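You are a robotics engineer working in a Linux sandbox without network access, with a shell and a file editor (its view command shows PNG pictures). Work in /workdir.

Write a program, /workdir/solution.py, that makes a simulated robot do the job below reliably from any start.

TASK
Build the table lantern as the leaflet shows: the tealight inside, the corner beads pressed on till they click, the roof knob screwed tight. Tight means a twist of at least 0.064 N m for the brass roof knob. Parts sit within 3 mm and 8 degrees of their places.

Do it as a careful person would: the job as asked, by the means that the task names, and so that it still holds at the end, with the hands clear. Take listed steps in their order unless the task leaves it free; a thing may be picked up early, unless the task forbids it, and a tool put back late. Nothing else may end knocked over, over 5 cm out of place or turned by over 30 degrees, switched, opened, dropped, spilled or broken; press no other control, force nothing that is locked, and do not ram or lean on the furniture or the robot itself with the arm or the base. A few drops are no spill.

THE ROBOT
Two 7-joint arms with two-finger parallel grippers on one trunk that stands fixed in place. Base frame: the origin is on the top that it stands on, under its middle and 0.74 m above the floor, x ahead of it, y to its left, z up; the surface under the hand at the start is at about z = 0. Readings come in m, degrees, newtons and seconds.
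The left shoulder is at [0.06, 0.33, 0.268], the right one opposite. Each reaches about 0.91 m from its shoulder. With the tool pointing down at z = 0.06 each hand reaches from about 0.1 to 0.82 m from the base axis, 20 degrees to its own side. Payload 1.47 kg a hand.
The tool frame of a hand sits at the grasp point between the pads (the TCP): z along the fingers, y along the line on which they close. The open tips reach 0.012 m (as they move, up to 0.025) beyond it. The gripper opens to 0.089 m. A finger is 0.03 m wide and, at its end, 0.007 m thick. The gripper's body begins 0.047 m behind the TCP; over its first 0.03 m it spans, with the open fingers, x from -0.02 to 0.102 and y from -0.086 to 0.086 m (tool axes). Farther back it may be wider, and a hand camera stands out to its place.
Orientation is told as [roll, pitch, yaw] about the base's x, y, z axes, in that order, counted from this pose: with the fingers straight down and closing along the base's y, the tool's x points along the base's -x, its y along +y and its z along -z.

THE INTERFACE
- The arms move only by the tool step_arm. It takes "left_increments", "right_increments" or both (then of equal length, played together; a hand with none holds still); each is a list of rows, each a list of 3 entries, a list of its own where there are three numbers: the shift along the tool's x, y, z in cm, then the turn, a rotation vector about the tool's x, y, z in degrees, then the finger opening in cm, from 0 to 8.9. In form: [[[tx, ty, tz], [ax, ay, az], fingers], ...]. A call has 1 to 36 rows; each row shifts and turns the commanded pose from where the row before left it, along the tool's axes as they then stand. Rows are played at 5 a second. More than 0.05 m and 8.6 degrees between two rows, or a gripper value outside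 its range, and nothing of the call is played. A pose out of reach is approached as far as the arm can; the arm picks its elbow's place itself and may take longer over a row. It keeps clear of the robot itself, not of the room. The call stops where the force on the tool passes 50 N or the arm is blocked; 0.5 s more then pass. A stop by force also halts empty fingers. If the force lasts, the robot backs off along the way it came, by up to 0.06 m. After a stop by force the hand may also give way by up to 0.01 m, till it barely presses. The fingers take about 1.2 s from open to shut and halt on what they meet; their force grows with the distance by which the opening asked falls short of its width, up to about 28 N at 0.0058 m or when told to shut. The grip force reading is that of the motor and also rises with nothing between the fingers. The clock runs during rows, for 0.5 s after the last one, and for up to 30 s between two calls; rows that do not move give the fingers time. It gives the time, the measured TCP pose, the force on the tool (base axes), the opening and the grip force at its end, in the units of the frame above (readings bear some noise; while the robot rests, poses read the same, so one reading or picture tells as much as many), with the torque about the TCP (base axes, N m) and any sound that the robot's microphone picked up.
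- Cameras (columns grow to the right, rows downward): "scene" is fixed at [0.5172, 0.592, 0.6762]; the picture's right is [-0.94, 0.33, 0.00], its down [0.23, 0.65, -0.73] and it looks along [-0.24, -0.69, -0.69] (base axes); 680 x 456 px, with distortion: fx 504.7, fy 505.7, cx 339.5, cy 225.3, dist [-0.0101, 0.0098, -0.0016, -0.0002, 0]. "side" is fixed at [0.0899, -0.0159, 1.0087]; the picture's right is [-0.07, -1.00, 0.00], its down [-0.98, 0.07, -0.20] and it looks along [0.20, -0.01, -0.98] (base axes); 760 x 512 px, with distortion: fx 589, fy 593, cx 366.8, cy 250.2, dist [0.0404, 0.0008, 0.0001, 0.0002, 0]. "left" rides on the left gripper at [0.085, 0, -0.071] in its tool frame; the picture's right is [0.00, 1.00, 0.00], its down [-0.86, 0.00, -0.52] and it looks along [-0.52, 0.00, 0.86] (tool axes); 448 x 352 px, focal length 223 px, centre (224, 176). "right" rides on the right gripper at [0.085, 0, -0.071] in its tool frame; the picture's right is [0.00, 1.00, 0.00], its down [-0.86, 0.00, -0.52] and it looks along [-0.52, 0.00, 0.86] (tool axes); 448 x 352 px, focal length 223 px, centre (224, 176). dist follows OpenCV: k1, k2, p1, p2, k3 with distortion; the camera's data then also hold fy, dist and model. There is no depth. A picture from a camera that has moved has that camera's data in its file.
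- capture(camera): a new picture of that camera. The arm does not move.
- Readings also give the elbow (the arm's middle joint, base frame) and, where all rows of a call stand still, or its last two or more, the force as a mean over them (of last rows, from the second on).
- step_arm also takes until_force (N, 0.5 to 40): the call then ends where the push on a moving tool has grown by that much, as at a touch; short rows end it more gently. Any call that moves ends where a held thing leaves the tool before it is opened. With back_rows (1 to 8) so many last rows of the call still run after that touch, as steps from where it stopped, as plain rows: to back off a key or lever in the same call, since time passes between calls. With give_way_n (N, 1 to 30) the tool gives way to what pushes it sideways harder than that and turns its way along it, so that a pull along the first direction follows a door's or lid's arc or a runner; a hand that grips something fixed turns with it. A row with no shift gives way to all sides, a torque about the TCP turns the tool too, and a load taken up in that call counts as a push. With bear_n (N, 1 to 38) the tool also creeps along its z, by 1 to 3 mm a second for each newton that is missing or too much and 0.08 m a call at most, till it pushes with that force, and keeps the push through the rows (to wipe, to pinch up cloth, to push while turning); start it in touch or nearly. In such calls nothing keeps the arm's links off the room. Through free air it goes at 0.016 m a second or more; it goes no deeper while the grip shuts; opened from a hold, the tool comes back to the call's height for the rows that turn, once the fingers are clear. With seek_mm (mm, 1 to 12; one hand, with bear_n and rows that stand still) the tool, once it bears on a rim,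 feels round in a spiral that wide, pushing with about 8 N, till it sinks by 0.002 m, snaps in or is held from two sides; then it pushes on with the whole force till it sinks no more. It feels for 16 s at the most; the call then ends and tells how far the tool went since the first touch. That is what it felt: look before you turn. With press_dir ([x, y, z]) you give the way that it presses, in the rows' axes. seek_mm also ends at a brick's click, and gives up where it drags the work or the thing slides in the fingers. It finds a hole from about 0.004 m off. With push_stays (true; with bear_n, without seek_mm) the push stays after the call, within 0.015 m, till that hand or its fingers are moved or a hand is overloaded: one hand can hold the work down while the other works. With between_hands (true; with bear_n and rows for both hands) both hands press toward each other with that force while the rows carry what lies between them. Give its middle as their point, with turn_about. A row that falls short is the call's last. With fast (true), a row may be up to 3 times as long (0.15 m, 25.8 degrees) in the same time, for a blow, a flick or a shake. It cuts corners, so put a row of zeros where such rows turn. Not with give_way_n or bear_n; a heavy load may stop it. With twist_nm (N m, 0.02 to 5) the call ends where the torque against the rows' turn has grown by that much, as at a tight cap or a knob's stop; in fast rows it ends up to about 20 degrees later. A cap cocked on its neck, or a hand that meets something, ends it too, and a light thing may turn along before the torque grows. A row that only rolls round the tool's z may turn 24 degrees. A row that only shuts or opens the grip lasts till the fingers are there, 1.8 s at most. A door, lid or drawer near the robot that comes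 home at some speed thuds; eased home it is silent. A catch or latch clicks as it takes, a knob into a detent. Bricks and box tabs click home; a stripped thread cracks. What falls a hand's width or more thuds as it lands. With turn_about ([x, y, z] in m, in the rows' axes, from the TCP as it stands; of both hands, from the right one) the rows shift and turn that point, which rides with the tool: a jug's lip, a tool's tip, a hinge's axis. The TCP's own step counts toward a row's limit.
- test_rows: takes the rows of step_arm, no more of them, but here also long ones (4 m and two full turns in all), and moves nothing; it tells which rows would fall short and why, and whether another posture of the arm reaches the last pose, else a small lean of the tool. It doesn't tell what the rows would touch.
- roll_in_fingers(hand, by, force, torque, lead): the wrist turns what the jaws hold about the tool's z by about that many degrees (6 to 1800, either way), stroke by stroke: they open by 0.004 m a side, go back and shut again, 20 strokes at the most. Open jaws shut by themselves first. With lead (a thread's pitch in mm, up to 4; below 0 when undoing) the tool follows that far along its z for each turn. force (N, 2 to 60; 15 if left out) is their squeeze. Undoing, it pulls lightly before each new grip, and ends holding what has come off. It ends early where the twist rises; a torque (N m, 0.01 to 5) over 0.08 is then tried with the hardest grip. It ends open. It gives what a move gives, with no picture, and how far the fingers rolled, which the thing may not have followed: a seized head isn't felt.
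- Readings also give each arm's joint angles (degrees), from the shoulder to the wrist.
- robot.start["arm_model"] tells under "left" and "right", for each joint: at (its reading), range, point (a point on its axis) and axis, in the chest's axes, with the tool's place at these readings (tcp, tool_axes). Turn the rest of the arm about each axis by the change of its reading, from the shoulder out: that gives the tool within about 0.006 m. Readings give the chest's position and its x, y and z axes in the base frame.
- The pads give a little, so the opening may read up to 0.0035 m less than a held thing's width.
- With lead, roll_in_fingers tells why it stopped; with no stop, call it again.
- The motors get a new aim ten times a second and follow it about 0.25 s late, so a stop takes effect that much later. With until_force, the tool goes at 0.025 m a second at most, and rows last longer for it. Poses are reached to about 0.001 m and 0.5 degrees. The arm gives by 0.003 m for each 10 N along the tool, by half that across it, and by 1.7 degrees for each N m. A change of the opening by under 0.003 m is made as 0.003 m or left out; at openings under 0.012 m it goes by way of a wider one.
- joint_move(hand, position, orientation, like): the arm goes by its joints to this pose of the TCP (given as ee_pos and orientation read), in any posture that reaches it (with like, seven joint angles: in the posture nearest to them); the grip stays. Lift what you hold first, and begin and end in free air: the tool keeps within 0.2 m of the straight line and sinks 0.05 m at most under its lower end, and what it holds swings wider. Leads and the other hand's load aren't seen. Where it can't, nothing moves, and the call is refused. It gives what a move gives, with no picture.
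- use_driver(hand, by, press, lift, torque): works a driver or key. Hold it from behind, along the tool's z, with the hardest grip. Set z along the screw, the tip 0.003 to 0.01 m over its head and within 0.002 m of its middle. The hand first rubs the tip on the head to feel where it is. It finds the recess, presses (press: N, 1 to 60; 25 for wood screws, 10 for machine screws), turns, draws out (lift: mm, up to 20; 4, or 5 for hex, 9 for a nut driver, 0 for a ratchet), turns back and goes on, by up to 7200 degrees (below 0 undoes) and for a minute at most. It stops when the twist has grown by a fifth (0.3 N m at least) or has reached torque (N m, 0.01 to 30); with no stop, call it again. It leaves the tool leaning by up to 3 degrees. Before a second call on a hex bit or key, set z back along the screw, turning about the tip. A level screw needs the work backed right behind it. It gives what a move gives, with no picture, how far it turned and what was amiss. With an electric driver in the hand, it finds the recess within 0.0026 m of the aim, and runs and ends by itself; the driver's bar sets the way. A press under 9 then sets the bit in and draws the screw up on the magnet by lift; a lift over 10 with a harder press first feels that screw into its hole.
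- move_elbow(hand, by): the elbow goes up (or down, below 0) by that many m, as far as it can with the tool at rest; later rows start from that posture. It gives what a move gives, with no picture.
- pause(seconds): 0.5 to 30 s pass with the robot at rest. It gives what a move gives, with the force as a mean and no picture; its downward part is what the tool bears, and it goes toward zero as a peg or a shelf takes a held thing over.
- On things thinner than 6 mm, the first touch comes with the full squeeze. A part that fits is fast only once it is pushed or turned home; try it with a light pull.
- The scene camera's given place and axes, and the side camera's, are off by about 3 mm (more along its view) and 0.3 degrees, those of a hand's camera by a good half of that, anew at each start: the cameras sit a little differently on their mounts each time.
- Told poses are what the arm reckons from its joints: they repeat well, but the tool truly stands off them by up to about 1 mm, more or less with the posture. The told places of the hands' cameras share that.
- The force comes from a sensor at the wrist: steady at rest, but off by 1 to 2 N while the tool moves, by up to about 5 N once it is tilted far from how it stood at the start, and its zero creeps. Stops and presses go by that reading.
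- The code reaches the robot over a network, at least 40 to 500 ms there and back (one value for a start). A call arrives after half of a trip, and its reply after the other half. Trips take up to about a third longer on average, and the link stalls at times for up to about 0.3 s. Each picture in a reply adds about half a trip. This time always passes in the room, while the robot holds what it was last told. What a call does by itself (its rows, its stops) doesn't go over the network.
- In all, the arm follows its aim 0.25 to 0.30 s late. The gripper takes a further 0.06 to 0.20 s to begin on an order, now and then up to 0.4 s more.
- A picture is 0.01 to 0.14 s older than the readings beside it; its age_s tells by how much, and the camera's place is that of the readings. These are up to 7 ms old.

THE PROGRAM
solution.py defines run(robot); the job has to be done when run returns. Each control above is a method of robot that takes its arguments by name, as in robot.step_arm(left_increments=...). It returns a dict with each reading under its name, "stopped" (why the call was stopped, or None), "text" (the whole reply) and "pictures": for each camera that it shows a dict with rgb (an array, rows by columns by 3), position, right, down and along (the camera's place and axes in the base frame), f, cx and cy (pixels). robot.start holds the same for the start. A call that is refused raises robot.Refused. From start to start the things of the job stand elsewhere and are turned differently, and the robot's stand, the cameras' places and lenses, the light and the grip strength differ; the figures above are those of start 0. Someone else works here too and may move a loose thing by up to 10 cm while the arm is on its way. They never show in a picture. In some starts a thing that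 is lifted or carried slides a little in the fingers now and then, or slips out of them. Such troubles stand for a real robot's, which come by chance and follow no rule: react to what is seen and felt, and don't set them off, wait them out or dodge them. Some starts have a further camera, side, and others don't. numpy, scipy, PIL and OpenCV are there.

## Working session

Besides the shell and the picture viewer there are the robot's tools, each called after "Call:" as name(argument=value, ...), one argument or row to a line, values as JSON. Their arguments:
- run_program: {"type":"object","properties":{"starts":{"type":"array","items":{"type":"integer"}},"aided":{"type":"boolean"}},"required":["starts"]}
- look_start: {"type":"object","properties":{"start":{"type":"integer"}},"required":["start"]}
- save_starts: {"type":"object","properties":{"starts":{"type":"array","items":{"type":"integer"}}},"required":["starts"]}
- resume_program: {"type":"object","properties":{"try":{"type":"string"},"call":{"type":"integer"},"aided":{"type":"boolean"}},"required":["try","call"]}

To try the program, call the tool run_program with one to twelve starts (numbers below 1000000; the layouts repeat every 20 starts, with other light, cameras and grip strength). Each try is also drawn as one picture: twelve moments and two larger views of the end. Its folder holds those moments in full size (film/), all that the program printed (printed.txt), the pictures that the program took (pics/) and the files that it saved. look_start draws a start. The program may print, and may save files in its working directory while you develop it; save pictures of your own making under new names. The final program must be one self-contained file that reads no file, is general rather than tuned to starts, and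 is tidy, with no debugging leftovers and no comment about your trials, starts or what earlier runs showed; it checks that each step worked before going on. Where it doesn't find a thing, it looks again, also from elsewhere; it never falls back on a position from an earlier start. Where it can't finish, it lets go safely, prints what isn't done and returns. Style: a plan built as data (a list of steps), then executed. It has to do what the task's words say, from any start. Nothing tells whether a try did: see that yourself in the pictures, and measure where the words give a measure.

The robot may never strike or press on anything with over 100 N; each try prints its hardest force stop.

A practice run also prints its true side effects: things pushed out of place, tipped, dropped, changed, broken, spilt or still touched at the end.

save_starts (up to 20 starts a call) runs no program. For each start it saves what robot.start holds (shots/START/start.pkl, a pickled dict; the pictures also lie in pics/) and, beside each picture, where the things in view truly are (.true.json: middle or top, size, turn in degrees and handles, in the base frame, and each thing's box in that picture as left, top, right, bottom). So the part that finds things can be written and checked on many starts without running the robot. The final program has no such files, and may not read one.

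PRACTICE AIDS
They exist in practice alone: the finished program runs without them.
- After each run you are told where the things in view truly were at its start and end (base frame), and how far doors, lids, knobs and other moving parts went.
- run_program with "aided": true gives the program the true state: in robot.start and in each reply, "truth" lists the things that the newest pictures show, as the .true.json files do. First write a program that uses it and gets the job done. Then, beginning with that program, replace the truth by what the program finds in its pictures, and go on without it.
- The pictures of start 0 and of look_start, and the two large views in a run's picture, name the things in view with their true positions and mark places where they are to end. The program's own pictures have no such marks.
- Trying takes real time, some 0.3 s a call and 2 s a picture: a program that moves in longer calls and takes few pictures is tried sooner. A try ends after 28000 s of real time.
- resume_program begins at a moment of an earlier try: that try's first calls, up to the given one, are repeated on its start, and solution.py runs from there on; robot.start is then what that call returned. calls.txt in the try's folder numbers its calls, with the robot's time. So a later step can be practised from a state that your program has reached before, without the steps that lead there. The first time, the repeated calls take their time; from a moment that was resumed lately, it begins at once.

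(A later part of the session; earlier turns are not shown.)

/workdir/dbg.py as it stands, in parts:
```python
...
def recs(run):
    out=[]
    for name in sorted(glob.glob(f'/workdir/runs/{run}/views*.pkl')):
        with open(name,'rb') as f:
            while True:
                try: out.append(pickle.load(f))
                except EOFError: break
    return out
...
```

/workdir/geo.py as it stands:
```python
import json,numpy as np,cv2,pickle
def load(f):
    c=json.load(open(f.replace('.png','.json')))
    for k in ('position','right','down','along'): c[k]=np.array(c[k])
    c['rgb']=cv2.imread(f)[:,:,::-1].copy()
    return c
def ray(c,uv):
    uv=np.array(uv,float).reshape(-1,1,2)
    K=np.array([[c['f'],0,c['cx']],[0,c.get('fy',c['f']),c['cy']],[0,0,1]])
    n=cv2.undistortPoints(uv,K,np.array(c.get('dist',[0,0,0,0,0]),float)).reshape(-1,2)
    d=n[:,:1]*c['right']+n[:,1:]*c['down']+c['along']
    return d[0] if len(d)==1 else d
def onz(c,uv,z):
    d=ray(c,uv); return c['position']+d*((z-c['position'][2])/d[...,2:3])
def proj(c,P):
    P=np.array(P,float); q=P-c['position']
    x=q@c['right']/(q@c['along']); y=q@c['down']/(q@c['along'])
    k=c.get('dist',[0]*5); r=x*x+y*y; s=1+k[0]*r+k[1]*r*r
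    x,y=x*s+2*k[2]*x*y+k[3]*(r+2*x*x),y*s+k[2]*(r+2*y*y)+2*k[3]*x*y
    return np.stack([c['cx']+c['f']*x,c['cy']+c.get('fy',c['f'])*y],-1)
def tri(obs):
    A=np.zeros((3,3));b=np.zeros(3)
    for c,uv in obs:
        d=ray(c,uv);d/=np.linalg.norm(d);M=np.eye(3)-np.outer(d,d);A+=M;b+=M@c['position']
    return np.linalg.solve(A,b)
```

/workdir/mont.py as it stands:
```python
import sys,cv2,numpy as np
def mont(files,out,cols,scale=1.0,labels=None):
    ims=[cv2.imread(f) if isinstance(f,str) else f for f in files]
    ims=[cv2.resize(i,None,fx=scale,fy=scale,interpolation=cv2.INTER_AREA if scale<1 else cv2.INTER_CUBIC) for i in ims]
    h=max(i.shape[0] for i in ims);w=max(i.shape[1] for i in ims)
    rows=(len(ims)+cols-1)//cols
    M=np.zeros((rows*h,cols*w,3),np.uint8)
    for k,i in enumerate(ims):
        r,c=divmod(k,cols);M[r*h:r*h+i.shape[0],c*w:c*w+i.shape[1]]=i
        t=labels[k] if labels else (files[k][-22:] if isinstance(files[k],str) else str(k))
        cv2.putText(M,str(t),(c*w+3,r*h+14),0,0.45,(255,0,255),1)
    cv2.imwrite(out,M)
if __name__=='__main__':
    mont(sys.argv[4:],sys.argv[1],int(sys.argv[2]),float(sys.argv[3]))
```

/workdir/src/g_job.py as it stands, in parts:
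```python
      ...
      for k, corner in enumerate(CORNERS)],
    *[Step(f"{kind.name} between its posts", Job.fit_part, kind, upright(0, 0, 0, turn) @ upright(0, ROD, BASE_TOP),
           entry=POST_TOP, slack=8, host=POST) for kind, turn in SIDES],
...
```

Call:
run_program(
  starts=[0,1,2,3,4,5,6,7,8],
  aided=true,
)

```text
start 0: the program ran to its end; ended at 944 s after 613 calls; force stops 0; side effects: none; picture: runs/035_start0/film.png
truly, at the start (base frame, m): lantern base middle [0.319, 0.032, 0.066], turned -86.0 degrees; brass tealight dish middle [0.204, -0.095, 0.007], turned -164.0 degrees; tealight middle [0.352, -0.096, 0.009], turned 9.0 degrees; grooved post middle [0.478, 0.272, 0.062], turned 95.0 degrees; grooved post middle [0.483, 0.219, 0.062], turned -175.0 degrees; grooved post middle [0.487, 0.165, 0.062], turned 95.0 degrees; grooved post middle [0.492, 0.111, 0.062], turned -175.0 degrees; red window panel middle [0.494, -0.157, 0.052], turned -90.0 degrees; yellow window panel middle [0.414, -0.273, 0.052], turned -90.0 degrees; green window panel middle [0.494, -0.273, 0.052], turned -90.0 degrees; blue window panel middle [0.414, -0.157, 0.052], turned -90.0 degrees; square frame middle [0.31, 0.222, 0.019], turned -84.0 degrees; copper roof middle [0.226, -0.233, 0.029], turned 30.0 degrees; white corner bead middle [0.499, 0.033, 0.008], turned 75.0 degrees; white corner bead middle [0.447, -0.049, 0.008], turned -39.0 degrees; white corner bead middle [0.189, 0.039, 0.008], turned 111.0 degrees
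truly, at the end (base frame, m): lantern base middle [0.321, 0.029, 0.066], turned -86.0 degrees; brass tealight dish middle [0.204, -0.095, 0.007], turned -164.0 degrees; tealight middle [0.352, -0.096, 0.009], turned 9.0 degrees; grooved post middle [0.367, 0.083, 0.064], turned -175.0 degrees; grooved post middle [0.267, 0.076, 0.064], turned -86.0 degrees; grooved post middle [0.276, -0.024, 0.064], turned 4.0 degrees; grooved post middle [0.375, -0.016, 0.064], turned 94.0 degrees; red window panel middle [0.225, 0.005, 0.013], turned -22.0 degrees; yellow window panel middle [0.346, -0.248, 0.002], turned -95.0 degrees; green window panel middle [0.443, -0.064, 0.013], turned -34.0 degrees; blue window panel middle [0.317, 0.079, 0.066], turned -176.0 degrees; square frame middle [0.321, 0.029, 0.119], turned -176.0 degrees; copper roof middle [0.226, -0.233, 0.029], turned 30.0 degrees; white corner bead middle [0.492, 0.012, 0.008], turned 23.0 degrees; white corner bead middle [0.325, -0.054, 0.008], turned -23.0 degrees; white corner bead middle [-0.044, 0.081, 0.008], turned 24.0 degrees
pa+ pa- pa- pa- fr+

start 1: the program ran to its end; ended at 931 s after 507 calls; force stops 0; side effects: none; picture: runs/035_start1/film.png
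truly, at the start (base frame, m): lantern base middle [0.331, 0.036, 0.066], turned -100.0 degrees; brass tealight dish middle [0.316, -0.155, 0.007], turned 72.0 degrees; tealight middle [0.089, -0.012, 0.009], turned 70.0 degrees; grooved post middle [0.475, 0.262, 0.062], turned 89.0 degrees; grooved post middle [0.474, 0.208, 0.062], turned 179.0 degrees; grooved post middle [0.473, 0.154, 0.062], turned 89.0 degrees; grooved post middle [0.473, 0.1, 0.062], turned 179.0 degrees; red window panel middle [0.494, -0.157, 0.052], turned -90.0 degrees; yellow window panel middle [0.414, -0.273, 0.052], turned -90.0 degrees; green window panel middle [0.494, -0.273, 0.052], turned -90.0 degrees; blue window panel middle [0.414, -0.157, 0.052], turned -90.0 degrees; square frame middle [0.296, 0.237, 0.019], turned -83.0 degrees; copper roof middle [0.255, -0.255, 0.029], turned 9.0 degrees; white corner bead middle [0.403, 0.203, 0.008], turned 38.0 degrees; white corner bead middle [0.272, -0.074, 0.008], turned -171.0 degrees; white corner bead middle [0.346, -0.097, 0.008], turned 172.0 degrees
truly, at the end (base frame, m): lantern base middle [0.241, 0.016, 0.066], turned -88.0 degrees; brass tealight dish middle [0.241, 0.016, 0.021], turned 76.0 degrees; tealight middle [0.089, -0.012, 0.009], turned 70.0 degrees; grooved post middle [0.289, 0.068, 0.064], turned -180.0 degrees; grooved post middle [0.193, -0.036, 0.064], turned 92.0 degrees; grooved post middle [0.189, 0.064, 0.064], turned -88.0 degrees; grooved post middle [0.271, -0.071, 0.022], turned -88.0 degrees; red window panel middle [0.502, -0.158, 0.052], turned -90.0 degrees; yellow window panel middle [0.414, -0.273, 0.052], turned -90.0 degrees; green window panel middle [0.494, -0.273, 0.052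], turned -90.0 degrees; blue window panel middle [0.414, -0.157, 0.052], turned -90.0 degrees; square frame middle [0.296, 0.237, 0.019], turned -83.0 degrees; copper roof middle [0.255, -0.255, 0.029], turned 9.0 degrees; white corner bead middle [0.403, 0.203, 0.008], turned 38.0 degrees; white corner bead middle [0.257, -0.085, 0.008], turned -165.0 degrees; white corner bead middle [0.346, -0.097, 0.008], turned 172.0 degrees
po+ po+ po+ po-

start 2: the program ran to its end; ended at 1026 s after 580 calls; force stops 0; side effects: none; picture: runs/035_start2/film.png
truly, at the start (base frame, m): lantern base middle [0.344, -0.007, 0.066], turned -6.0 degrees; brass tealight dish middle [0.105, -0.195, 0.007], turned 109.0 degrees; tealight middle [0.337, -0.367, 0.009], turned -35.0 degrees; grooved post middle [0.479, 0.246, 0.062], turned 86.0 degrees; grooved post middle [0.475, 0.192, 0.062], turned 176.0 degrees; grooved post middle [0.472, 0.138, 0.062], turned 86.0 degrees; grooved post middle [0.468, 0.084, 0.062], turned 176.0 degrees; red window panel middle [0.494, -0.157, 0.052], turned -90.0 degrees; yellow window panel middle [0.414, -0.273, 0.052], turned -90.0 degrees; green window panel middle [0.494, -0.273, 0.052], turned -90.0 degrees; blue window panel middle [0.414, -0.157, 0.052], turned -90.0 degrees; square frame middle [0.207, 0.2, 0.019], turned -67.0 degrees; copper roof middle [0.629, -0.289, 0.029], turned -92.0 degrees; white corner bead middle [0.569, 0.34, 0.008], turned -61.0 degrees; white corner bead middle [0.481, -0.056, 0.008], turned -101.0 degrees; white corner bead middle [0.242, -0.131, 0.008], turned -113.0 degrees
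truly, at the end (base frame, m): lantern base middle [0.341, -0.005, 0.066], turned -8.0 degrees; brass tealight dish middle [0.341, -0.005, 0.021], turned 158.0 degrees; tealight middle [0.337, -0.367, 0.009], turned -35.0 degrees; grooved post middle [0.397, 0.037, 0.064], turned 172.0 degrees; grooved post middle [0.298, 0.051, 0.064], turned -97.0 degrees; grooved post middle [0.286, -0.048, 0.064], turned -8.0 degrees; grooved post middle [0.384, -0.061, 0.064], turned 83.0 degrees; red window panel middle [0.494, -0.157, 0.052], turned -90.0 degrees; yellow window panel middle [0.414, -0.273, 0.052], turned -90.0 degrees; green window panel middle [0.494, -0.273, 0.052], turned -90.0 degrees; blue window panel middle [0.414, -0.157, 0.052], turned -90.0 degrees; square frame middle [0.207, 0.2, 0.019], turned -67.0 degrees; copper roof middle [0.629, -0.289, 0.029], turned -92.0 degrees; white corner bead middle [0.569, 0.34, 0.008], turned -61.0 degrees; white corner bead middle [0.481, -0.056, 0.008], turned -101.0 degrees; white corner bead middle [0.242, -0.131, 0.008], turned -113.0 degrees
po+ po+ po+ po+

start 3: the program ran to its end; ended at 673 s after 396 calls; force stops 0; side effects: none; picture: runs/035_start3/film.png
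truly, at the start (base frame, m): lantern base middle [0.347, -0.103, 0.066], turned -91.0 degrees; brass tealight dish middle [0.21, -0.205, 0.007], turned -144.0 degrees; tealight middle [0.312, -0.246, 0.009], turned 57.0 degrees; grooved post middle [0.481, 0.18, 0.062], turned 84.0 degrees; grooved post middle [0.475, 0.126, 0.062], turned 174.0 degrees; grooved post middle [0.47, 0.072, 0.062], turned 84.0 degrees; grooved post middle [0.464, 0.019, 0.062], turned 174.0 degrees; red window panel middle [0.477, -0.3, 0.052], turned -90.0 degrees; yellow window panel middle [0.396, -0.415, 0.052], turned -90.0 degrees; green window panel middle [0.476, -0.416, 0.052], turned -90.0 degrees; blue window panel middle [0.397, -0.299, 0.052], turned -90.0 degrees; square frame middle [0.237, 0.081, 0.019], turned -63.0 degrees; copper roof middle [0.177, -0.458, 0.029], turned 5.0 degrees; white corner bead middle [0.502, -0.035, 0.008], turned 78.0 degrees; white corner bead middle [0.23, -0.063, 0.008], turned -104.0 degrees; white corner bead middle [0.594, -0.388, 0.008], turned -37.0 degrees
truly, at the end (base frame, m): lantern base middle [0.348, -0.104, 0.066], turned -92.0 degrees; brass tealight dish middle [0.348, -0.103, 0.021], turned -175.0 degrees; tealight middle [0.312, -0.246, 0.009], turned 57.0 degrees; grooved post middle [0.399, -0.055, 0.064], turned 178.0 degrees; grooved post middle [0.531, 0.158, 0.017], turned -37.0 degrees; grooved post middle [0.296, -0.152, 0.064], turned -2.0 degrees; grooved post middle [0.299, -0.052, 0.064], turned -91.0 degrees; red window panel middle [0.477, -0.3, 0.052], turned -90.0 degrees; yellow window panel middle [0.396, -0.415, 0.052], turned -90.0 degrees; green window panel middle [0.476, -0.416, 0.052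], turned -90.0 degrees; blue window panel middle [0.397, -0.299, 0.052], turned -90.0 degrees; square frame middle [0.237, 0.081, 0.019], turned -63.0 degrees; copper roof middle [0.177, -0.458, 0.029], turned 5.0 degrees; white corner bead middle [0.502, -0.035, 0.008], turned 78.0 degrees; white corner bead middle [0.23, -0.063, 0.008], turned -104.0 degrees; white corner bead middle [0.594, -0.388, 0.008], turned -37.0 degrees
po+ po+ po+ po-

start 4: the program ran to its end; ended at 1888 s after 1010 calls; force stops 0; side effects: none; picture: runs/035_start4/film.png
truly, at the start (base frame, m): lantern base middle [0.253, -0.306, 0.066], turned 95.0 degrees; brass tealight dish middle [0.446, -0.616, 0.007], turned -101.0 degrees; tealight middle [0.251, -0.502, 0.009], turned -35.0 degrees; grooved post middle [0.469, -0.004, 0.062], turned 92.0 degrees; grooved post middle [0.471, -0.057, 0.062], turned -178.0 degrees; grooved post middle [0.473, -0.111, 0.062], turned 92.0 degrees; grooved post middle [0.475, -0.165, 0.062], turned -178.0 degrees; red window panel middle [0.494, -0.397, 0.052], turned -88.0 degrees; yellow window panel middle [0.419, -0.516, 0.052], turned -88.0 degrees; green window panel middle [0.498, -0.513, 0.052], turned -88.0 degrees; blue window panel middle [0.414, -0.4, 0.052], turned -88.0 degrees; square frame middle [0.294, -0.053, 0.019], turned -103.0 degrees; copper roof middle [0.138, -0.507, 0.029], turned 83.0 degrees; white corner bead middle [0.431, -0.242, 0.008], turned -151.0 degrees; white corner bead middle [0.36, -0.469, 0.008], turned 142.0 degrees; white corner bead middle [0.387, -0.269, 0.008], turned -5.0 degrees
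truly, at the end (base frame, m): lantern base middle [0.281, -0.204, 0.066], turned 89.0 degrees; brass tealight dish middle [0.446, -0.616, 0.007], turned -101.0 degrees; tealight middle [0.251, -0.502, 0.009], turned -35.0 degrees; grooved post middle [0.332, -0.155, 0.064], turned 179.0 degrees; grooved post middle [0.232, -0.153, 0.064], turned -91.0 degrees; grooved post middle [0.23, -0.253, 0.064], turned -1.0 degrees; grooved post middle [0.33, -0.255, 0.064], turned 89.0 degrees; red window panel middle [0.494, -0.397, 0.052], turned -88.0 degrees; yellow window panel middle [0.419, -0.516, 0.052], turned -88.0 degrees; green window panel middle [0.498, -0.513, 0.052], turned -88.0 degrees; blue window panel middle [0.414, -0.4, 0.052], turned -88.0 degrees; square frame middle [0.281, -0.204, 0.119], turned 89.0 degrees; copper roof middle [0.281, -0.204, 0.145], turned 88.0 degrees; white corner bead middle [0.332, -0.155, 0.131], turned -113.0 degrees; white corner bead middle [0.23, -0.253, 0.131], turned -128.0 degrees; white corner bead middle [0.33, -0.255, 0.131], turned 64.0 degrees
fr+ be+ be- be+ be+ ro+ kn+

start 5: the program ran to its end; ended at 2669 s after 1333 calls; force stops 0; side effects: none; picture: runs/035_start5/film.png
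truly, at the start (base frame, m): lantern base middle [0.359, 0.003, 0.066], turned -77.0 degrees; brass tealight dish middle [0.184, -0.058, 0.007], turned 141.0 degrees; tealight middle [0.481, 0.035, 0.009], turned -103.0 degrees; grooved post middle [0.463, 0.299, 0.062], turned 94.0 degrees; grooved post middle [0.467, 0.245, 0.062], turned -176.0 degrees; grooved post middle [0.471, 0.191, 0.062], turned 94.0 degrees; grooved post middle [0.474, 0.137, 0.062], turned -176.0 degrees; red window panel middle [0.474, -0.182, 0.052], turned -86.0 degrees; yellow window panel middle [0.403, -0.303, 0.052], turned -86.0 degrees; green window panel middle [0.483, -0.297, 0.052], turned -86.0 degrees; blue window panel middle [0.394, -0.188, 0.052], turned -86.0 degrees; square frame middle [0.33, 0.223, 0.019], turned -77.0 degrees; copper roof middle [0.221, -0.333, 0.029], turned -120.0 degrees; white corner bead middle [0.308, 0.34, 0.008], turned 159.0 degrees; white corner bead middle [0.496, -0.032, 0.008], turned -86.0 degrees; white corner bead middle [0.173, 0.186, 0.008], turned -51.0 degrees
truly, at the end (base frame, m): lantern base middle [0.305, -0.027, 0.066], turned -79.0 degrees; brass tealight dish middle [0.184, -0.058, 0.007], turned 141.0 degrees; tealight middle [0.481, 0.035, 0.009], turned -103.0 degrees; grooved post middle [0.363, -0.067, 0.064], turned 101.0 degrees; grooved post middle [0.265, -0.086, 0.064], turned 11.0 degrees; grooved post middle [0.246, 0.013, 0.064], turned -79.0 degrees; grooved post middle [0.345, 0.031, 0.064], turned -169.0 degrees; red window panel middle [0.474, -0.182, 0.052], turned -86.0 degrees; yellow window panel middle [0.403, -0.303, 0.052], turned -86.0 degrees; green window panel middle [0.483, -0.297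, 0.052], turned -86.0 degrees; blue window panel middle [0.394, -0.188, 0.052], turned -86.0 degrees; square frame middle [0.305, -0.027, 0.119], turned -170.0 degrees; copper roof middle [0.305, -0.027, 0.145], turned 10.0 degrees; white corner bead middle [0.344, 0.031, 0.131], turned 108.0 degrees; white corner bead middle [0.363, -0.067, 0.131], turned -161.0 degrees; white corner bead middle [0.246, 0.013, 0.131], turned -10.0 degrees
fr+ be+ be+ be+ be+ ro+ kn+

start 6: the program ran to its end; ended at 1276 s after 776 calls; force stops 0; side effects: none; picture: runs/035_start6/film.png
truly, at the start (base frame, m): lantern base middle [0.347, 0.01, 0.066], turned -90.0 degrees; brass tealight dish middle [0.289, -0.122, 0.007], turned 71.0 degrees; tealight middle [0.499, 0.001, 0.009], turned -69.0 degrees; grooved post middle [0.476, 0.275, 0.062], turned 89.0 degrees; grooved post middle [0.475, 0.221, 0.062], turned 179.0 degrees; grooved post middle [0.475, 0.167, 0.062], turned 89.0 degrees; grooved post middle [0.474, 0.113, 0.062], turned 179.0 degrees; red window panel middle [0.494, -0.157, 0.052], turned -90.0 degrees; yellow window panel middle [0.414, -0.273, 0.052], turned -90.0 degrees; green window panel middle [0.494, -0.273, 0.052], turned -90.0 degrees; blue window panel middle [0.414, -0.157, 0.052], turned -90.0 degrees; square frame middle [0.194, 0.196, 0.019], turned -123.0 degrees; copper roof middle [0.222, -0.327, 0.029], turned -44.0 degrees; white corner bead middle [0.367, -0.119, 0.008], turned 101.0 degrees; white corner bead middle [0.447, -0.061, 0.008], turned 6.0 degrees; white corner bead middle [0.147, -0.053, 0.008], turned -157.0 degrees
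truly, at the end (base frame, m): lantern base middle [0.358, 0.039, 0.066], turned -92.0 degrees; brass tealight dish middle [0.289, -0.122, 0.007], turned 71.0 degrees; tealight middle [0.499, 0.001, 0.009], turned -69.0 degrees; grooved post middle [0.41, 0.086, 0.064], turned 179.0 degrees; grooved post middle [0.31, 0.09, 0.064], turned -94.0 degrees; grooved post middle [0.306, -0.009, 0.064], turned -2.0 degrees; grooved post middle [0.406, -0.013, 0.064], turned 87.0 degrees; red window panel middle [0.539, -0.155, 0.045], turned -91.0 degrees; yellow window panel middle [0.356, -0.011, 0.066], turned -3.0 degrees; green window panel middle [0.541, -0.058, 0.036], turned -80.0 degrees; blue window panel middle [0.447, -0.113, 0.02], turned -88.0 degrees; square frame middle [0.358, 0.038, 0.119], turned -92.0 degrees; copper roof middle [0.222, -0.327, 0.029], turned -44.0 degrees; white corner bead middle [0.367, -0.119, 0.008], turned 101.0 degrees; white corner bead middle [0.447, -0.061, 0.008], turned 6.0 degrees; white corner bead middle [0.147, -0.053, 0.008], turned -157.0 degrees
pa- pa- pa+ pa- fr+

start 7: the program ran to its end; ended at 1302 s after 788 calls; force stops 0; side effects: none; picture: runs/035_start7/film.png
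truly, at the start (base frame, m): lantern base middle [0.35, 0.041, 0.066], turned -92.0 degrees; brass tealight dish middle [0.322, -0.075, 0.007], turned 163.0 degrees; tealight middle [0.221, -0.043, 0.009], turned -161.0 degrees; grooved post middle [0.445, 0.323, 0.062], turned 95.0 degrees; grooved post middle [0.451, 0.27, 0.062], turned -175.0 degrees; grooved post middle [0.456, 0.216, 0.062], turned 95.0 degrees; grooved post middle [0.461, 0.162, 0.062], turned -175.0 degrees; red window panel middle [0.494, -0.157, 0.052], turned -90.0 degrees; yellow window panel middle [0.414, -0.273, 0.052], turned -90.0 degrees; green window panel middle [0.494, -0.273, 0.052], turned -90.0 degrees; blue window panel middle [0.414, -0.157, 0.052], turned -90.0 degrees; square frame middle [0.319, 0.216, 0.019], turned -86.0 degrees; copper roof middle [0.292, -0.311, 0.029], turned -114.0 degrees; white corner bead middle [0.173, 0.143, 0.008], turned -147.0 degrees; white corner bead middle [0.502, 0.025, 0.008], turned 17.0 degrees; white corner bead middle [0.459, -0.017, 0.008], turned -37.0 degrees
truly, at the end (base frame, m): lantern base middle [0.376, 0.029, 0.066], turned -91.0 degrees; brass tealight dish middle [0.322, -0.075, 0.007], turned 163.0 degrees; tealight middle [0.22, -0.043, 0.009], turned -160.0 degrees; grooved post middle [0.425, -0.022, 0.064], turned 89.0 degrees; grooved post middle [0.327, 0.08, 0.064], turned -90.0 degrees; grooved post middle [0.325, -0.02, 0.064], turned -2.0 degrees; grooved post middle [0.427, 0.078, 0.064], turned 179.0 degrees; red window panel middle [0.326, 0.03, 0.066], turned -92.0 degrees; yellow window panel middle [0.387, -0.065, 0.035], turned 179.0 degrees; green window panel middle [0.502, 0.038, 0.002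], turned 4.0 degrees; blue window panel middle [0.377, 0.079, 0.066], turned -1.0 degrees; square frame middle [0.377, 0.029, 0.119], turned 179.0 degrees; copper roof middle [0.292, -0.311, 0.029], turned -114.0 degrees; white corner bead middle [0.173, 0.143, 0.008], turned -147.0 degrees; white corner bead middle [0.453, 0.017, 0.008], turned 26.0 degrees; white corner bead middle [0.45, -0.044, 0.008], turned 90.0 degrees
pa+ pa- pa- pa+ fr+

start 8: the program ran to its end; ended at 2671 s after 1327 calls; force stops 0; side effects: none; picture: runs/035_start8/film.png
truly, at the start (base frame, m): lantern base middle [0.387, -0.193, 0.066], turned 91.0 degrees; brass tealight dish middle [0.219, -0.165, 0.007], turned -31.0 degrees; tealight middle [0.348, -0.441, 0.009], turned -6.0 degrees; grooved post middle [0.474, 0.099, 0.062], turned 88.0 degrees; grooved post middle [0.472, 0.045, 0.062], turned 178.0 degrees; grooved post middle [0.471, -0.009, 0.062], turned 88.0 degrees; grooved post middle [0.469, -0.063, 0.062], turned 178.0 degrees; red window panel middle [0.494, -0.357, 0.052], turned -90.0 degrees; yellow window panel middle [0.415, -0.473, 0.052], turned -90.0 degrees; green window panel middle [0.494, -0.473, 0.052], turned -90.0 degrees; blue window panel middle [0.415, -0.357, 0.052], turned -90.0 degrees; square frame middle [0.261, -0.012, 0.019], turned -89.0 degrees; copper roof middle [0.162, -0.486, 0.029], turned -77.0 degrees; white corner bead middle [0.261, -0.354, 0.008], turned -65.0 degrees; white corner bead middle [0.489, -0.2, 0.008], turned -74.0 degrees; white corner bead middle [0.376, 0.052, 0.008], turned 148.0 degrees
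truly, at the end (base frame, m): lantern base middle [0.389, -0.192, 0.066], turned 90.0 degrees; brass tealight dish middle [0.219, -0.165, 0.007], turned -31.0 degrees; tealight middle [0.347, -0.444, 0.009], turned -7.0 degrees; grooved post middle [0.439, -0.142, 0.064], turned 180.0 degrees; grooved post middle [0.339, -0.142, 0.064], turned -90.0 degrees; grooved post middle [0.338, -0.242, 0.064], turned 0.0 degrees; grooved post middle [0.438, -0.242, 0.064], turned 89.0 degrees; red window panel middle [0.494, -0.357, 0.052], turned -90.0 degrees; yellow window panel middle [0.415, -0.473, 0.052], turned -90.0 degrees; green window panel middle [0.494, -0.473, 0.052], turned -90.0 degrees; blue window panel middle [0.415, -0.357, 0.052], turned -90.0 degrees; square frame middle [0.389, -0.192, 0.119], turned -90.0 degrees; copper roof middle [0.388, -0.193, 0.145], turned 0.0 degrees; white corner bead middle [0.439, -0.142, 0.131], turned -23.0 degrees; white corner bead middle [0.508, -0.226, 0.008], turned -67.0 degrees; white corner bead middle [0.496, -0.215, 0.008], turned -137.0 degrees
fr+ be+ be- be- be- ro+ kn-
```

```bash
cd /workdir; for d in runs/035*; do echo "## $d $(tail -1 $d/log.txt)"; grep "MODE\|RESULT\|CRASH" $d/log.txt | sed 's/RESULT//; s/onto.*rods*//; s/between its posts//; s/pressed.*clicks//; s/  */ /g' | tr '\n' ';'; echo; done
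```

```text
## runs/035_start0   944 real 719 s cpu 61 route 3
 0 MODE post PANEL FRAME; 353 blue panel OK 118 s; 527 green panel FAILED 174 s; 692 yellow panel FAILED 158 s; 814 red panel FAILED 116 s; 938 frame OK 114 s;
## runs/035_start1   931 real 710 s cpu 56 route 3
 0 MODE dish POST; 294 post 1 OK 165 s; 424 post 2 OK 130 s; 709 post 3 OK 285 s; 918 post 4 FAILED 209 s;
## runs/035_start2  1026 real 819 s cpu 69 route 4
 0 MODE dish POST; 652 post 1 OK 236 s; 768 post 2 OK 116 s; 892 post 3 OK 125 s; 1017 post 4 OK 125 s;
## runs/035_start3   673 real 536 s cpu 49 route 2
 0 MODE dish POST; 280 post 1 OK 159 s; 399 post 2 OK 119 s; 500 post 3 OK 101 s; 660 post 4 FAILED 159 s;
## runs/035_start4  1888 real 1879 s cpu 85 route 6
 0 MODE post FRAME BEAD ROOF KNOB; 432 frame OK 125 s; 555 bead 1 OK 124 s; 824 bead 2 FAILED 269 s; 1041 bead 3 OK 207 s; 1485 bead 4 OK 444 s; 1590 roof onto the frame OK 105 s; 1881 knob screwed tight OK 291 s;
## runs/035_start5  2669 real 2464 s cpu 116 route 9
 0 MODE post FRAME BEAD ROOF KNOB; 496 frame OK 121 s; 870 bead 1 OK 374 s; 1238 bead 2 OK 368 s; 1474 bead 3 OK 236 s; 2089 bead 4 OK 615 s; 2209 roof onto the frame OK 120 s; 2663 knob screwed tight OK 454 s;
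## runs/035_start6  1276 real 960 s cpu 67 route 3
 0 MODE post PANEL FRAME; 367 blue panel FAILED 118 s; 586 green panel FAILED 212 s; 700 yellow panel OK 107 s; 1137 red panel FAILED 437 s; 1269 frame OK 121 s;
## runs/035_start7  1302 real 974 s cpu 78 route 3
 0 MODE post PANEL FRAME; 406 blue panel OK 109 s; 641 green panel FAILED 235 s; 1015 yellow panel FAILED 367 s; 1167 red panel OK 135 s; 1296 frame OK 129 s;
## runs/035_start8  2671 real 1759 s cpu 113 route 5
 0 MODE post FRAME BEAD ROOF KNOB; 361 frame OK 114 s; 490 bead 1 OK 130 s; 1028 bead 2 FAILED 538 s; 1642 bead 3 FAILED 596 s; 2257 bead 4 FAILED 597 s; 2378 roof onto the frame OK 104 s; 2652 knob screwed tight FAILED 274 s;
```

```bash
cd /workdir
cat > q.sh <<'EOF'
#!/bin/bash
# q.sh RUN START t0 t1 : terse log
awk -v a=$3 -v b=$4 '$1>=a && $1<=b' runs/$1_start$2/log.txt | grep -v " find \|host shift\|LOW ELB\|do move_el\| == " | sed 's/the force on the tool changed.*/TOUCH/; s/; the commanded pose.*//; s/  */ /g; s/(first [0-9.]*)//; s/ cpu.*//; s/ look \([0-9]*\) .*/ #\1/; s/!! [^:]*:/!!/; s/\[ /[/g; s/share /s/' | tr -d "'(," | awk '{ if ($2 ~ /^#/) printf "%s ", $2; else print $0}' | cut -c1-${5:-190}
EOF
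chmod +x q.sh; ./q.sh 035 0 353 820; echo; ./q.sh 035 6 250 586
```

```text
#40  353 seat [0.88] 
 353 RESULT blue panel between its posts OK 118 s
 361 choose r green panel c[495.1 -270.7 51.5] lean 0 z[0. 0. 1.] y[-1. -0.01 0. ]  tilt 0)
#41 #42 #43 #44  389 lantern [321.83 29.86 0.02 0.02 -0.13 4.79] s0.90  [0.41 -0.31 -0.02 -0.14 0.03 0.01] 
#45  399 part green panel [-1.73 -0.45 -1.15] s0.93  
#46  405 part green panel [0.57 -2.11 0.61] s0.89  
 411 DROP green panel carry row 7 [461. 42. 251.]
 417 !! the green panel has left the fingers
#47 #48  428 locate 2 None s0.48 
#49 #50 #51 #52 #53  459 locate 5 green panel c[422. -87. 59.9] lean 91 z[-0.68 0.74 -0.01] y[-0.73 -0.67 0.08] s0.56 
#54 #55 #56 #57  486 locate 4 green panel c[436. -62.9 25.1] lean 81 z[-0.46 -0.87 0.15] y[-0.24 -0.04 -0.97] s0.61 
 486 choose FAIL
 486 !! the green panel is out of reach
#58 #59 #60 #61 #62  527 room [321.83 29.86 0.02 0.02 -0.13 4.79] -> [321.83 29.86 0.02 0.02 -0.13 4.79] FAIL
 527 !! moving the lantern does not bring it within reach
 527 RESULT green panel between its posts FAILED 174 s
 534 choose r yellow panel c[415.7 -272. 51.5] lean 0 z[0. 0. 1.] y[-1. -0. 0.]  tilt 0)
#63  541 part yellow panel [-1.23 -2.62 -0.13] s0.98  
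#64  547 part yellow panel [-0.66 0.22 0.2 ] s0.89  
 552 DROP yellow panel carry row 1 [411. -208. 250.]
 556 text heard: thud
 556 !! the yellow panel has left the fingers
#65 #66  566 locate 2 yellow panel c[365.6 -224.8 69.1] lean 25 z[0.26 -0.32 0.91] y[-0.45 -0.87 -0.18] s0.79 
#67 #68 #69 #70  590 locate 4 None s0.74 
#71 #72 #73 #74 #75  620 locate 5 yellow panel c[335.1 -219.6 51.2] lean 0 z[0. 0. 1.] y[-0.3 0.95 0. ] s0.89 
#76 #77 #78 #79  650 locate 4 yellow panel c[345.8 -248.2 2.2] lean 89 z[-1. 0.08 0.02] y[-0.02 -0.01 -1. ] s0.78 
 650 choose FAIL
 650 !! the yellow panel is out of reach
#80 #81 #82 #83 #84  692 room [321.83 29.86 0.02 0.02 -0.13 4.79] -> [321.83 29.86 0.02 0.02 -0.13 4.79] FAIL
 692 !! moving the lantern does not bring it within reach
 692 RESULT yellow panel between its posts FAILED 158 s
 698 choose r red panel c[493.5 -157.7 51.5] lean 0 z[0. 0. 1.] y[-1. 0.02 0. ]  tilt 0)
#85  706 part red panel [0.61 -4. 1.29] s0.96  
#86  712 part red panel [1.4 0.58 -0.63] s0.88  
 718 DROP red panel carry row 7 [260. -9. 249.]
 722 !! the red panel has left the fingers
#87 #88  733 locate 2 red panel c[225.3 5.3 25.9] lean 73 z[0.39 0.87 0.3 ] y[0.13 0.27 -0.96] s0.61 
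#89 #90 #91 #92  773 locate 4 red panel c[234.8 4.9 24.6] lean 112 z[-0.91 0.19 -0.37] y[0.37 -0.01 -0.93] s0.75 
 773 choose FAIL
 773 !! the red panel is out of reach
#93 #94 #95 #96 #97  814 room [321.83 29.86 0.02 0.02 -0.13 4.79] -> [321.83 29.86 0.02 0.02 -0.13 4.79] FAIL
 814 !! moving the lantern does not bring it within reach
 814 RESULT red panel between its posts FAILED 116 s

#29  256 part blue panel [-0.66 2.42 0.96] s1.00  
#30  262 part blue panel [-0.43 0.99 -0.58] s0.91  
 269 DROP blue panel carry row 1 [437. -93. 250.]
 272 !! the blue panel has left the fingers
#31 #32  284 locate 2 blue panel c[447.1 -112. 22.7] lean 94 z[1. 0.01 -0.06] y[0.06 0.21 0.98] s0.85 
#33 #34 #35 #36  325 locate 4 blue panel c[447.1 -113.2 20.7] lean 90 z[1. 0.02 -0. ] y[0. 0. 1.] s0.84 
 325 choose FAIL
 325 !! the blue panel is out of reach
#37 #38 #39 #40 #41  367 room [346.3 9.52 0.03 -0.05 0.01 -0.15] -> [346.3 9.52 0.03 -0.05 0.01 -0.15] FAIL
 367 !! moving the lantern does not bring it within reach
 367 RESULT blue panel between its posts FAILED 118 s
 374 choose r green panel c[499.5 -268.9 51.5] lean 0 z[0. 0. 1.] y[-1. -0.05 0. ]  tilt 0)
#42 #43 #44 #45  402 lantern [346.82 9.54 0.04 0.05 -0.05 -0.25] s0.91  [-2.13 0.17 3.92 -0.09 -0.02 0.03] 
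#46  412 part green panel [-2.19 2.53 -2.45] s0.96  
#47  419 part green panel [-0.72 0.37 -0.3 ] s0.88  
 425 DROP green panel carry row 3 [508. -76. 250.]
 431 !! the green panel has left the fingers
#48 #49  440 locate 2 green panel c[552.6 -55.7 28.5] lean 114 z[-0.91 -0.08 -0.4 ] y[-0.37 -0.26 0.89] s0.70 
#50 #51 #52 #53  478 locate 4 None s0.66 
#54 #55 #56 #57 #58  510 locate 5 green panel c[498.2 -56.1 51.5] lean 0 z[0. 0. 1.] y[-0.84 0.54 0. ] s0.76 
#59 #60 #61 #62  541 locate 4 green panel c[556.3 -63.1 39.5] lean 80 z[-0.03 0.98 0.18] y[0.48 0.17 -0.86] s0.64 
 541 choose FAIL
 541 !! the green panel is out of reach
#63 #64 #65 #66 #67  586 room [346.82 9.54 0.04 0.05 -0.05 -0.25] -> [346.82 9.54 0.04 0.05 -0.05 -0.25] FAIL
 586 !! moving the lantern does not bring it within reach
 586 RESULT green panel between its posts FAILED 212 s
```

```bash
cd /workdir && ./q.sh 035 6 700 1137; echo; ./q.sh 035 7 406 1015; cat > pv.py <<'EOF'
# pv.py RUN start:i,j start:k ... [cols scale]
from dbg import *
import sys
ims=[];lab=[];cols,scale=3,1
for a in sys.argv[2:]:
    if ':' in a:
        s,ii=a.split(':');R=recs(f'{sys.argv[1]}_start{s}')
        for i in eval('['+ii+']'): ims.append(R[i]['rgb'][:,:,::-1].copy());lab.append(f'{s}:{i}')
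    else: cols,scale=eval(a)
mont(ims,'v/a.png',cols,scale,lab)
EOF
python pv.py 035 0:55,57,77,79,90,92 6:34,36,60,62 4,.85
```

```text
#79  700 seat [0.94] 
 700 RESULT yellow panel between its posts OK 107 s
 700 choose r red panel c[498.3 -152.4 51.5] lean 0 z[0. 0. 1.] y[-1. -0. 0.]  tilt 0)
#80  708 part red panel [-2.42 3.01 0.46] s0.98  
#81  714 part red panel [0. 0. 0.] s0.32  FAIL
 714 !! the red panel is not where it was
#82 #83  735 locate 2 red panel c[502.4 -154.8 50.6] lean 4 z[0.07 0. 1. ] y[-1. -0.03 0.07] s0.74 
#84 #85 #86 #87  765 locate 4 red panel c[500.7 -155.1 51.1] lean 6 z[0.11 0. 0.99] y[-0.99 -0.01 0.11] s0.97 
 765 choose r red panel c[500.7 -155.1 51.1] lean 6 z[0.11 0. 0.99] y[-0.99 -0.01 0.11]  tilt 6)
#88  775 part red panel [-0.5 0.28 -0.05] s0.84  
#89  781 part red panel [0.07 0.32 0.1 ] s0.95  
 785 DROP red panel lift row 1 [508. -156. 250.]
 789 !! the red panel has left the fingers
#90 #91  804 locate 2 red panel c[537.4 -153.7 44.8] lean 60 z[0.87 -0.01 0.5 ] y[0.5 -0. -0.87] s0.84 
#92 #93 #94 #95  839 locate 4 red panel c[538.6 -154. 44.4] lean 57 z[0.84 -0.01 0.54] y[-0.54 0. 0.84] s0.81 
 839 choose FAIL
 839 !! the red panel is out of reach
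#96 #97 #98 #99 #100 #101  885 lantern [347.25 8.65 -0.1 -0.1 -0.11 -0.48] s0.92  
#102  897 lantern [322.26 -4.79 0.08 -0.12 -0.02 1.13] s0.87  
 897 room [345.99 9.04 -0.5 -0.1 0.07 -0.23] -> [322.26 -4.79 0.08 -0.12 -0.02 1.13] 
 897 choose FAIL
 897 !! the red panel is out of reach
#103 #104 #105 #106 #107 #108  948 lantern [322.65 -4.53 -0.24 -0.07 -0.09 1.21] s0.84  
#109  960 lantern [346.2 11.12 -0.07 -0.09 -0.09 -0.55] s0.88  
 960 room [322.26 -4.79 0.08 -0.12 -0.02 1.13] -> [346.2 11.12 -0.07 -0.09 -0.09 -0.55] 
 960 choose FAIL
 960 !! the red panel is out of reach
#110 #111 #112 #113 #114 #115  1006 lantern [345.51 12.41 -0.36 0.03 -0.02 -0.37] s0.92  
#116  1018 lantern [358.05 36.12 0.02 0.05 -0.07 -2.47] s0.94  
 1018 room [346.2 11.12 -0.07 -0.09 -0.09 -0.55] -> [358.05 36.12 0.02 0.05 -0.07 -2.47] 
 1018 choose FAIL
 1018 !! the red panel is out of reach
#117 #118 #119 #120 #121 #122  1060 lantern [358.39 35.12 -0.17 0.01 -0.05 -2.76] s0.90  
#123  1072 lantern [334.41 22.34 -0.14 -0.12 -0.01 -0.9 ] s0.90  
 1072 room [358.05 36.12 0.02 0.05 -0.07 -2.47] -> [334.41 22.34 -0.14 -0.12 -0.01 -0.9 ] 
 1072 choose FAIL
 1072 !! the red panel is out of reach
#124 #125 #126 #127 #128 #129  1125 lantern [334.54 22.26 -0.19 -0.11 -0. -0.87] s0.89  
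#130  1137 lantern [358.39 38.87 -0.2 -0.11 -0.13 -2.71] s0.90  
 1137 room [334.41 22.34 -0.14 -0.12 -0.01 -0.9 ] -> [358.39 38.87 -0.2 -0.11 -0.13 -2.71] 
 1137 choose FAIL
 1137 !! the red panel is out of reach
 1137 RESULT red panel between its posts FAILED 437 s

#44  406 seat [0.97] 
 406 RESULT blue panel between its posts OK 109 s
 414 choose r green panel c[494.6 -268.4 51.5] lean 0 z[0. 0. 1.] y[-1. -0. 0.]  tilt 0)
#45  421 part green panel [-4.33 -2.48 -0.72] s0.95  
#46  428 part green panel [-1.08 0.43 0.28] s0.91  
 434 DROP green panel carry row 2 [519. -128. 249.]
 438 !! the green panel has left the fingers
#47 #48  447 locate 2 None s0.70 
#49 #50 #51 #52 #53  482 locate 5 None s0.74 
#54 #55 #56 #57 #58  514 locate 5 green panel c[487.1 34.1 63.8] lean 138 z[0.28 0.61 -0.74] y[-0.25 0.79 0.56] s0.58 
#59 #60 #61 #62  543 locate 4 green panel c[372.8 334.1 51.6] lean 0 z[0. 0. 1.] y[-0.77 -0.64 0. ] s0.71 
 552 choose l green panel c[372.8 334.1 51.6] lean 0 z[0. 0. 1.] y[-0.77 -0.64 0. ]  tilt 0)
#63  560 part green panel [0. 0. 0.] s0.30  FAIL
 560 !! the green panel is not where it was
#64 #65  572 locate 2 green panel c[484.8 143.5 104.2] lean 15 z[-0.05 0.25 0.97] y[-0.03 0.97 -0.25] s0.77 
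#66 #67 #68 #69  597 locate 4 green panel c[500.6 37.7 2.4] lean 90 z[-0.01 1. 0. ] y[-0.04 -0. 1. ] s0.64 
 597 choose FAIL
 597 !! the green panel is out of reach
#70 #71 #72 #73 #74  641 room [349.83 39.65 0.02 -0.14 0.04 -3.09] -> [349.83 39.65 0.02 -0.14 0.04 -3.09] FAIL
 641 !! moving the lantern does not bring it within reach
 641 RESULT green panel between its posts FAILED 235 s
 648 choose r yellow panel c[414.2 -268.9 51.5] lean 0 z[0. 0. 1.] y[-1. -0.01 0. ]  tilt 0)
#75  656 part yellow panel [-4.24 -2.22 -0.54] s1.00  
#76  662 part yellow panel [-0.44 -0.79 -0.15] s0.91  
 668 DROP yellow panel carry row 8 [373. -52. 249.]
 674 !! the yellow panel has left the fingers
#77 #78  686 locate 2 yellow panel c[386.6 -60.9 31.7] lean 52 z[0.03 0.78 0.62] y[0.02 0.62 -0.79] s0.80 
#79 #80 #81 #82  723 locate 4 yellow panel c[387.3 -60.4 31.5] lean 52 z[0.01 0.79 0.62] y[0.02 0.62 -0.79] s0.77 
 723 choose FAIL
 723 !! the yellow panel is out of reach
#83 #84 #85 #86 #87 #88  772 lantern [350.73 39.89 -0. -0.06 0.07 -3.16] s0.90  
#89  784 lantern [375.37 27.28 0.06 -0.05 0.03 -1.45] s0.90  
 784 room [349.83 39.65 0.02 -0.14 0.04 -3.09] -> [375.37 27.28 0.06 -0.05 0.03 -1.45] 
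 784 choose l yellow panel c[387.3 -60.4 31.5] lean 52 z[0.01 0.79 0.62] y[0.02 0.62 -0.79]  tilt 54)
#90  794 part yellow panel [-0.9 0.73 -0.09] s0.57  
#91  800 part yellow panel [0. -0.1 -0.02] s0.61  
 801 !! the yellow panel is not where it was
 810 !! row 1 steps farther than a row can; nothing moved
#92 #93 #94 #95 #96  845 locate 5 yellow panel c[404.8 -66.7 53.5] lean 3 z[-0.05 0.01 1. ] y[-0.97 0.24 -0.05] s0.71 
#97 #98 #99 #100  877 locate 4 None s0.83 
#101 #102 #103 #104 #105  911 locate 5 yellow panel c[386.3 -37.1 43.9] lean 76 z[-0.94 0.24 0.24] y[-0.31 -0.32 -0.89] s0.80 
#106 #107 #108 #109  945 locate 4 None s0.82 
#110 #111 #112 #113 #114  986 locate 5 yellow panel c[379.6 -67.3 51. ] lean 4 z[0.01 0.06 1. ] y[-0.13 -0.99 0.06] s0.70 
#115 #116 #117 #118  1015 locate 4 None s0.82 
 1015 !! the yellow panel is nowhere to be seen
 1015 RESULT yellow panel between its posts FAILED 367 s
```

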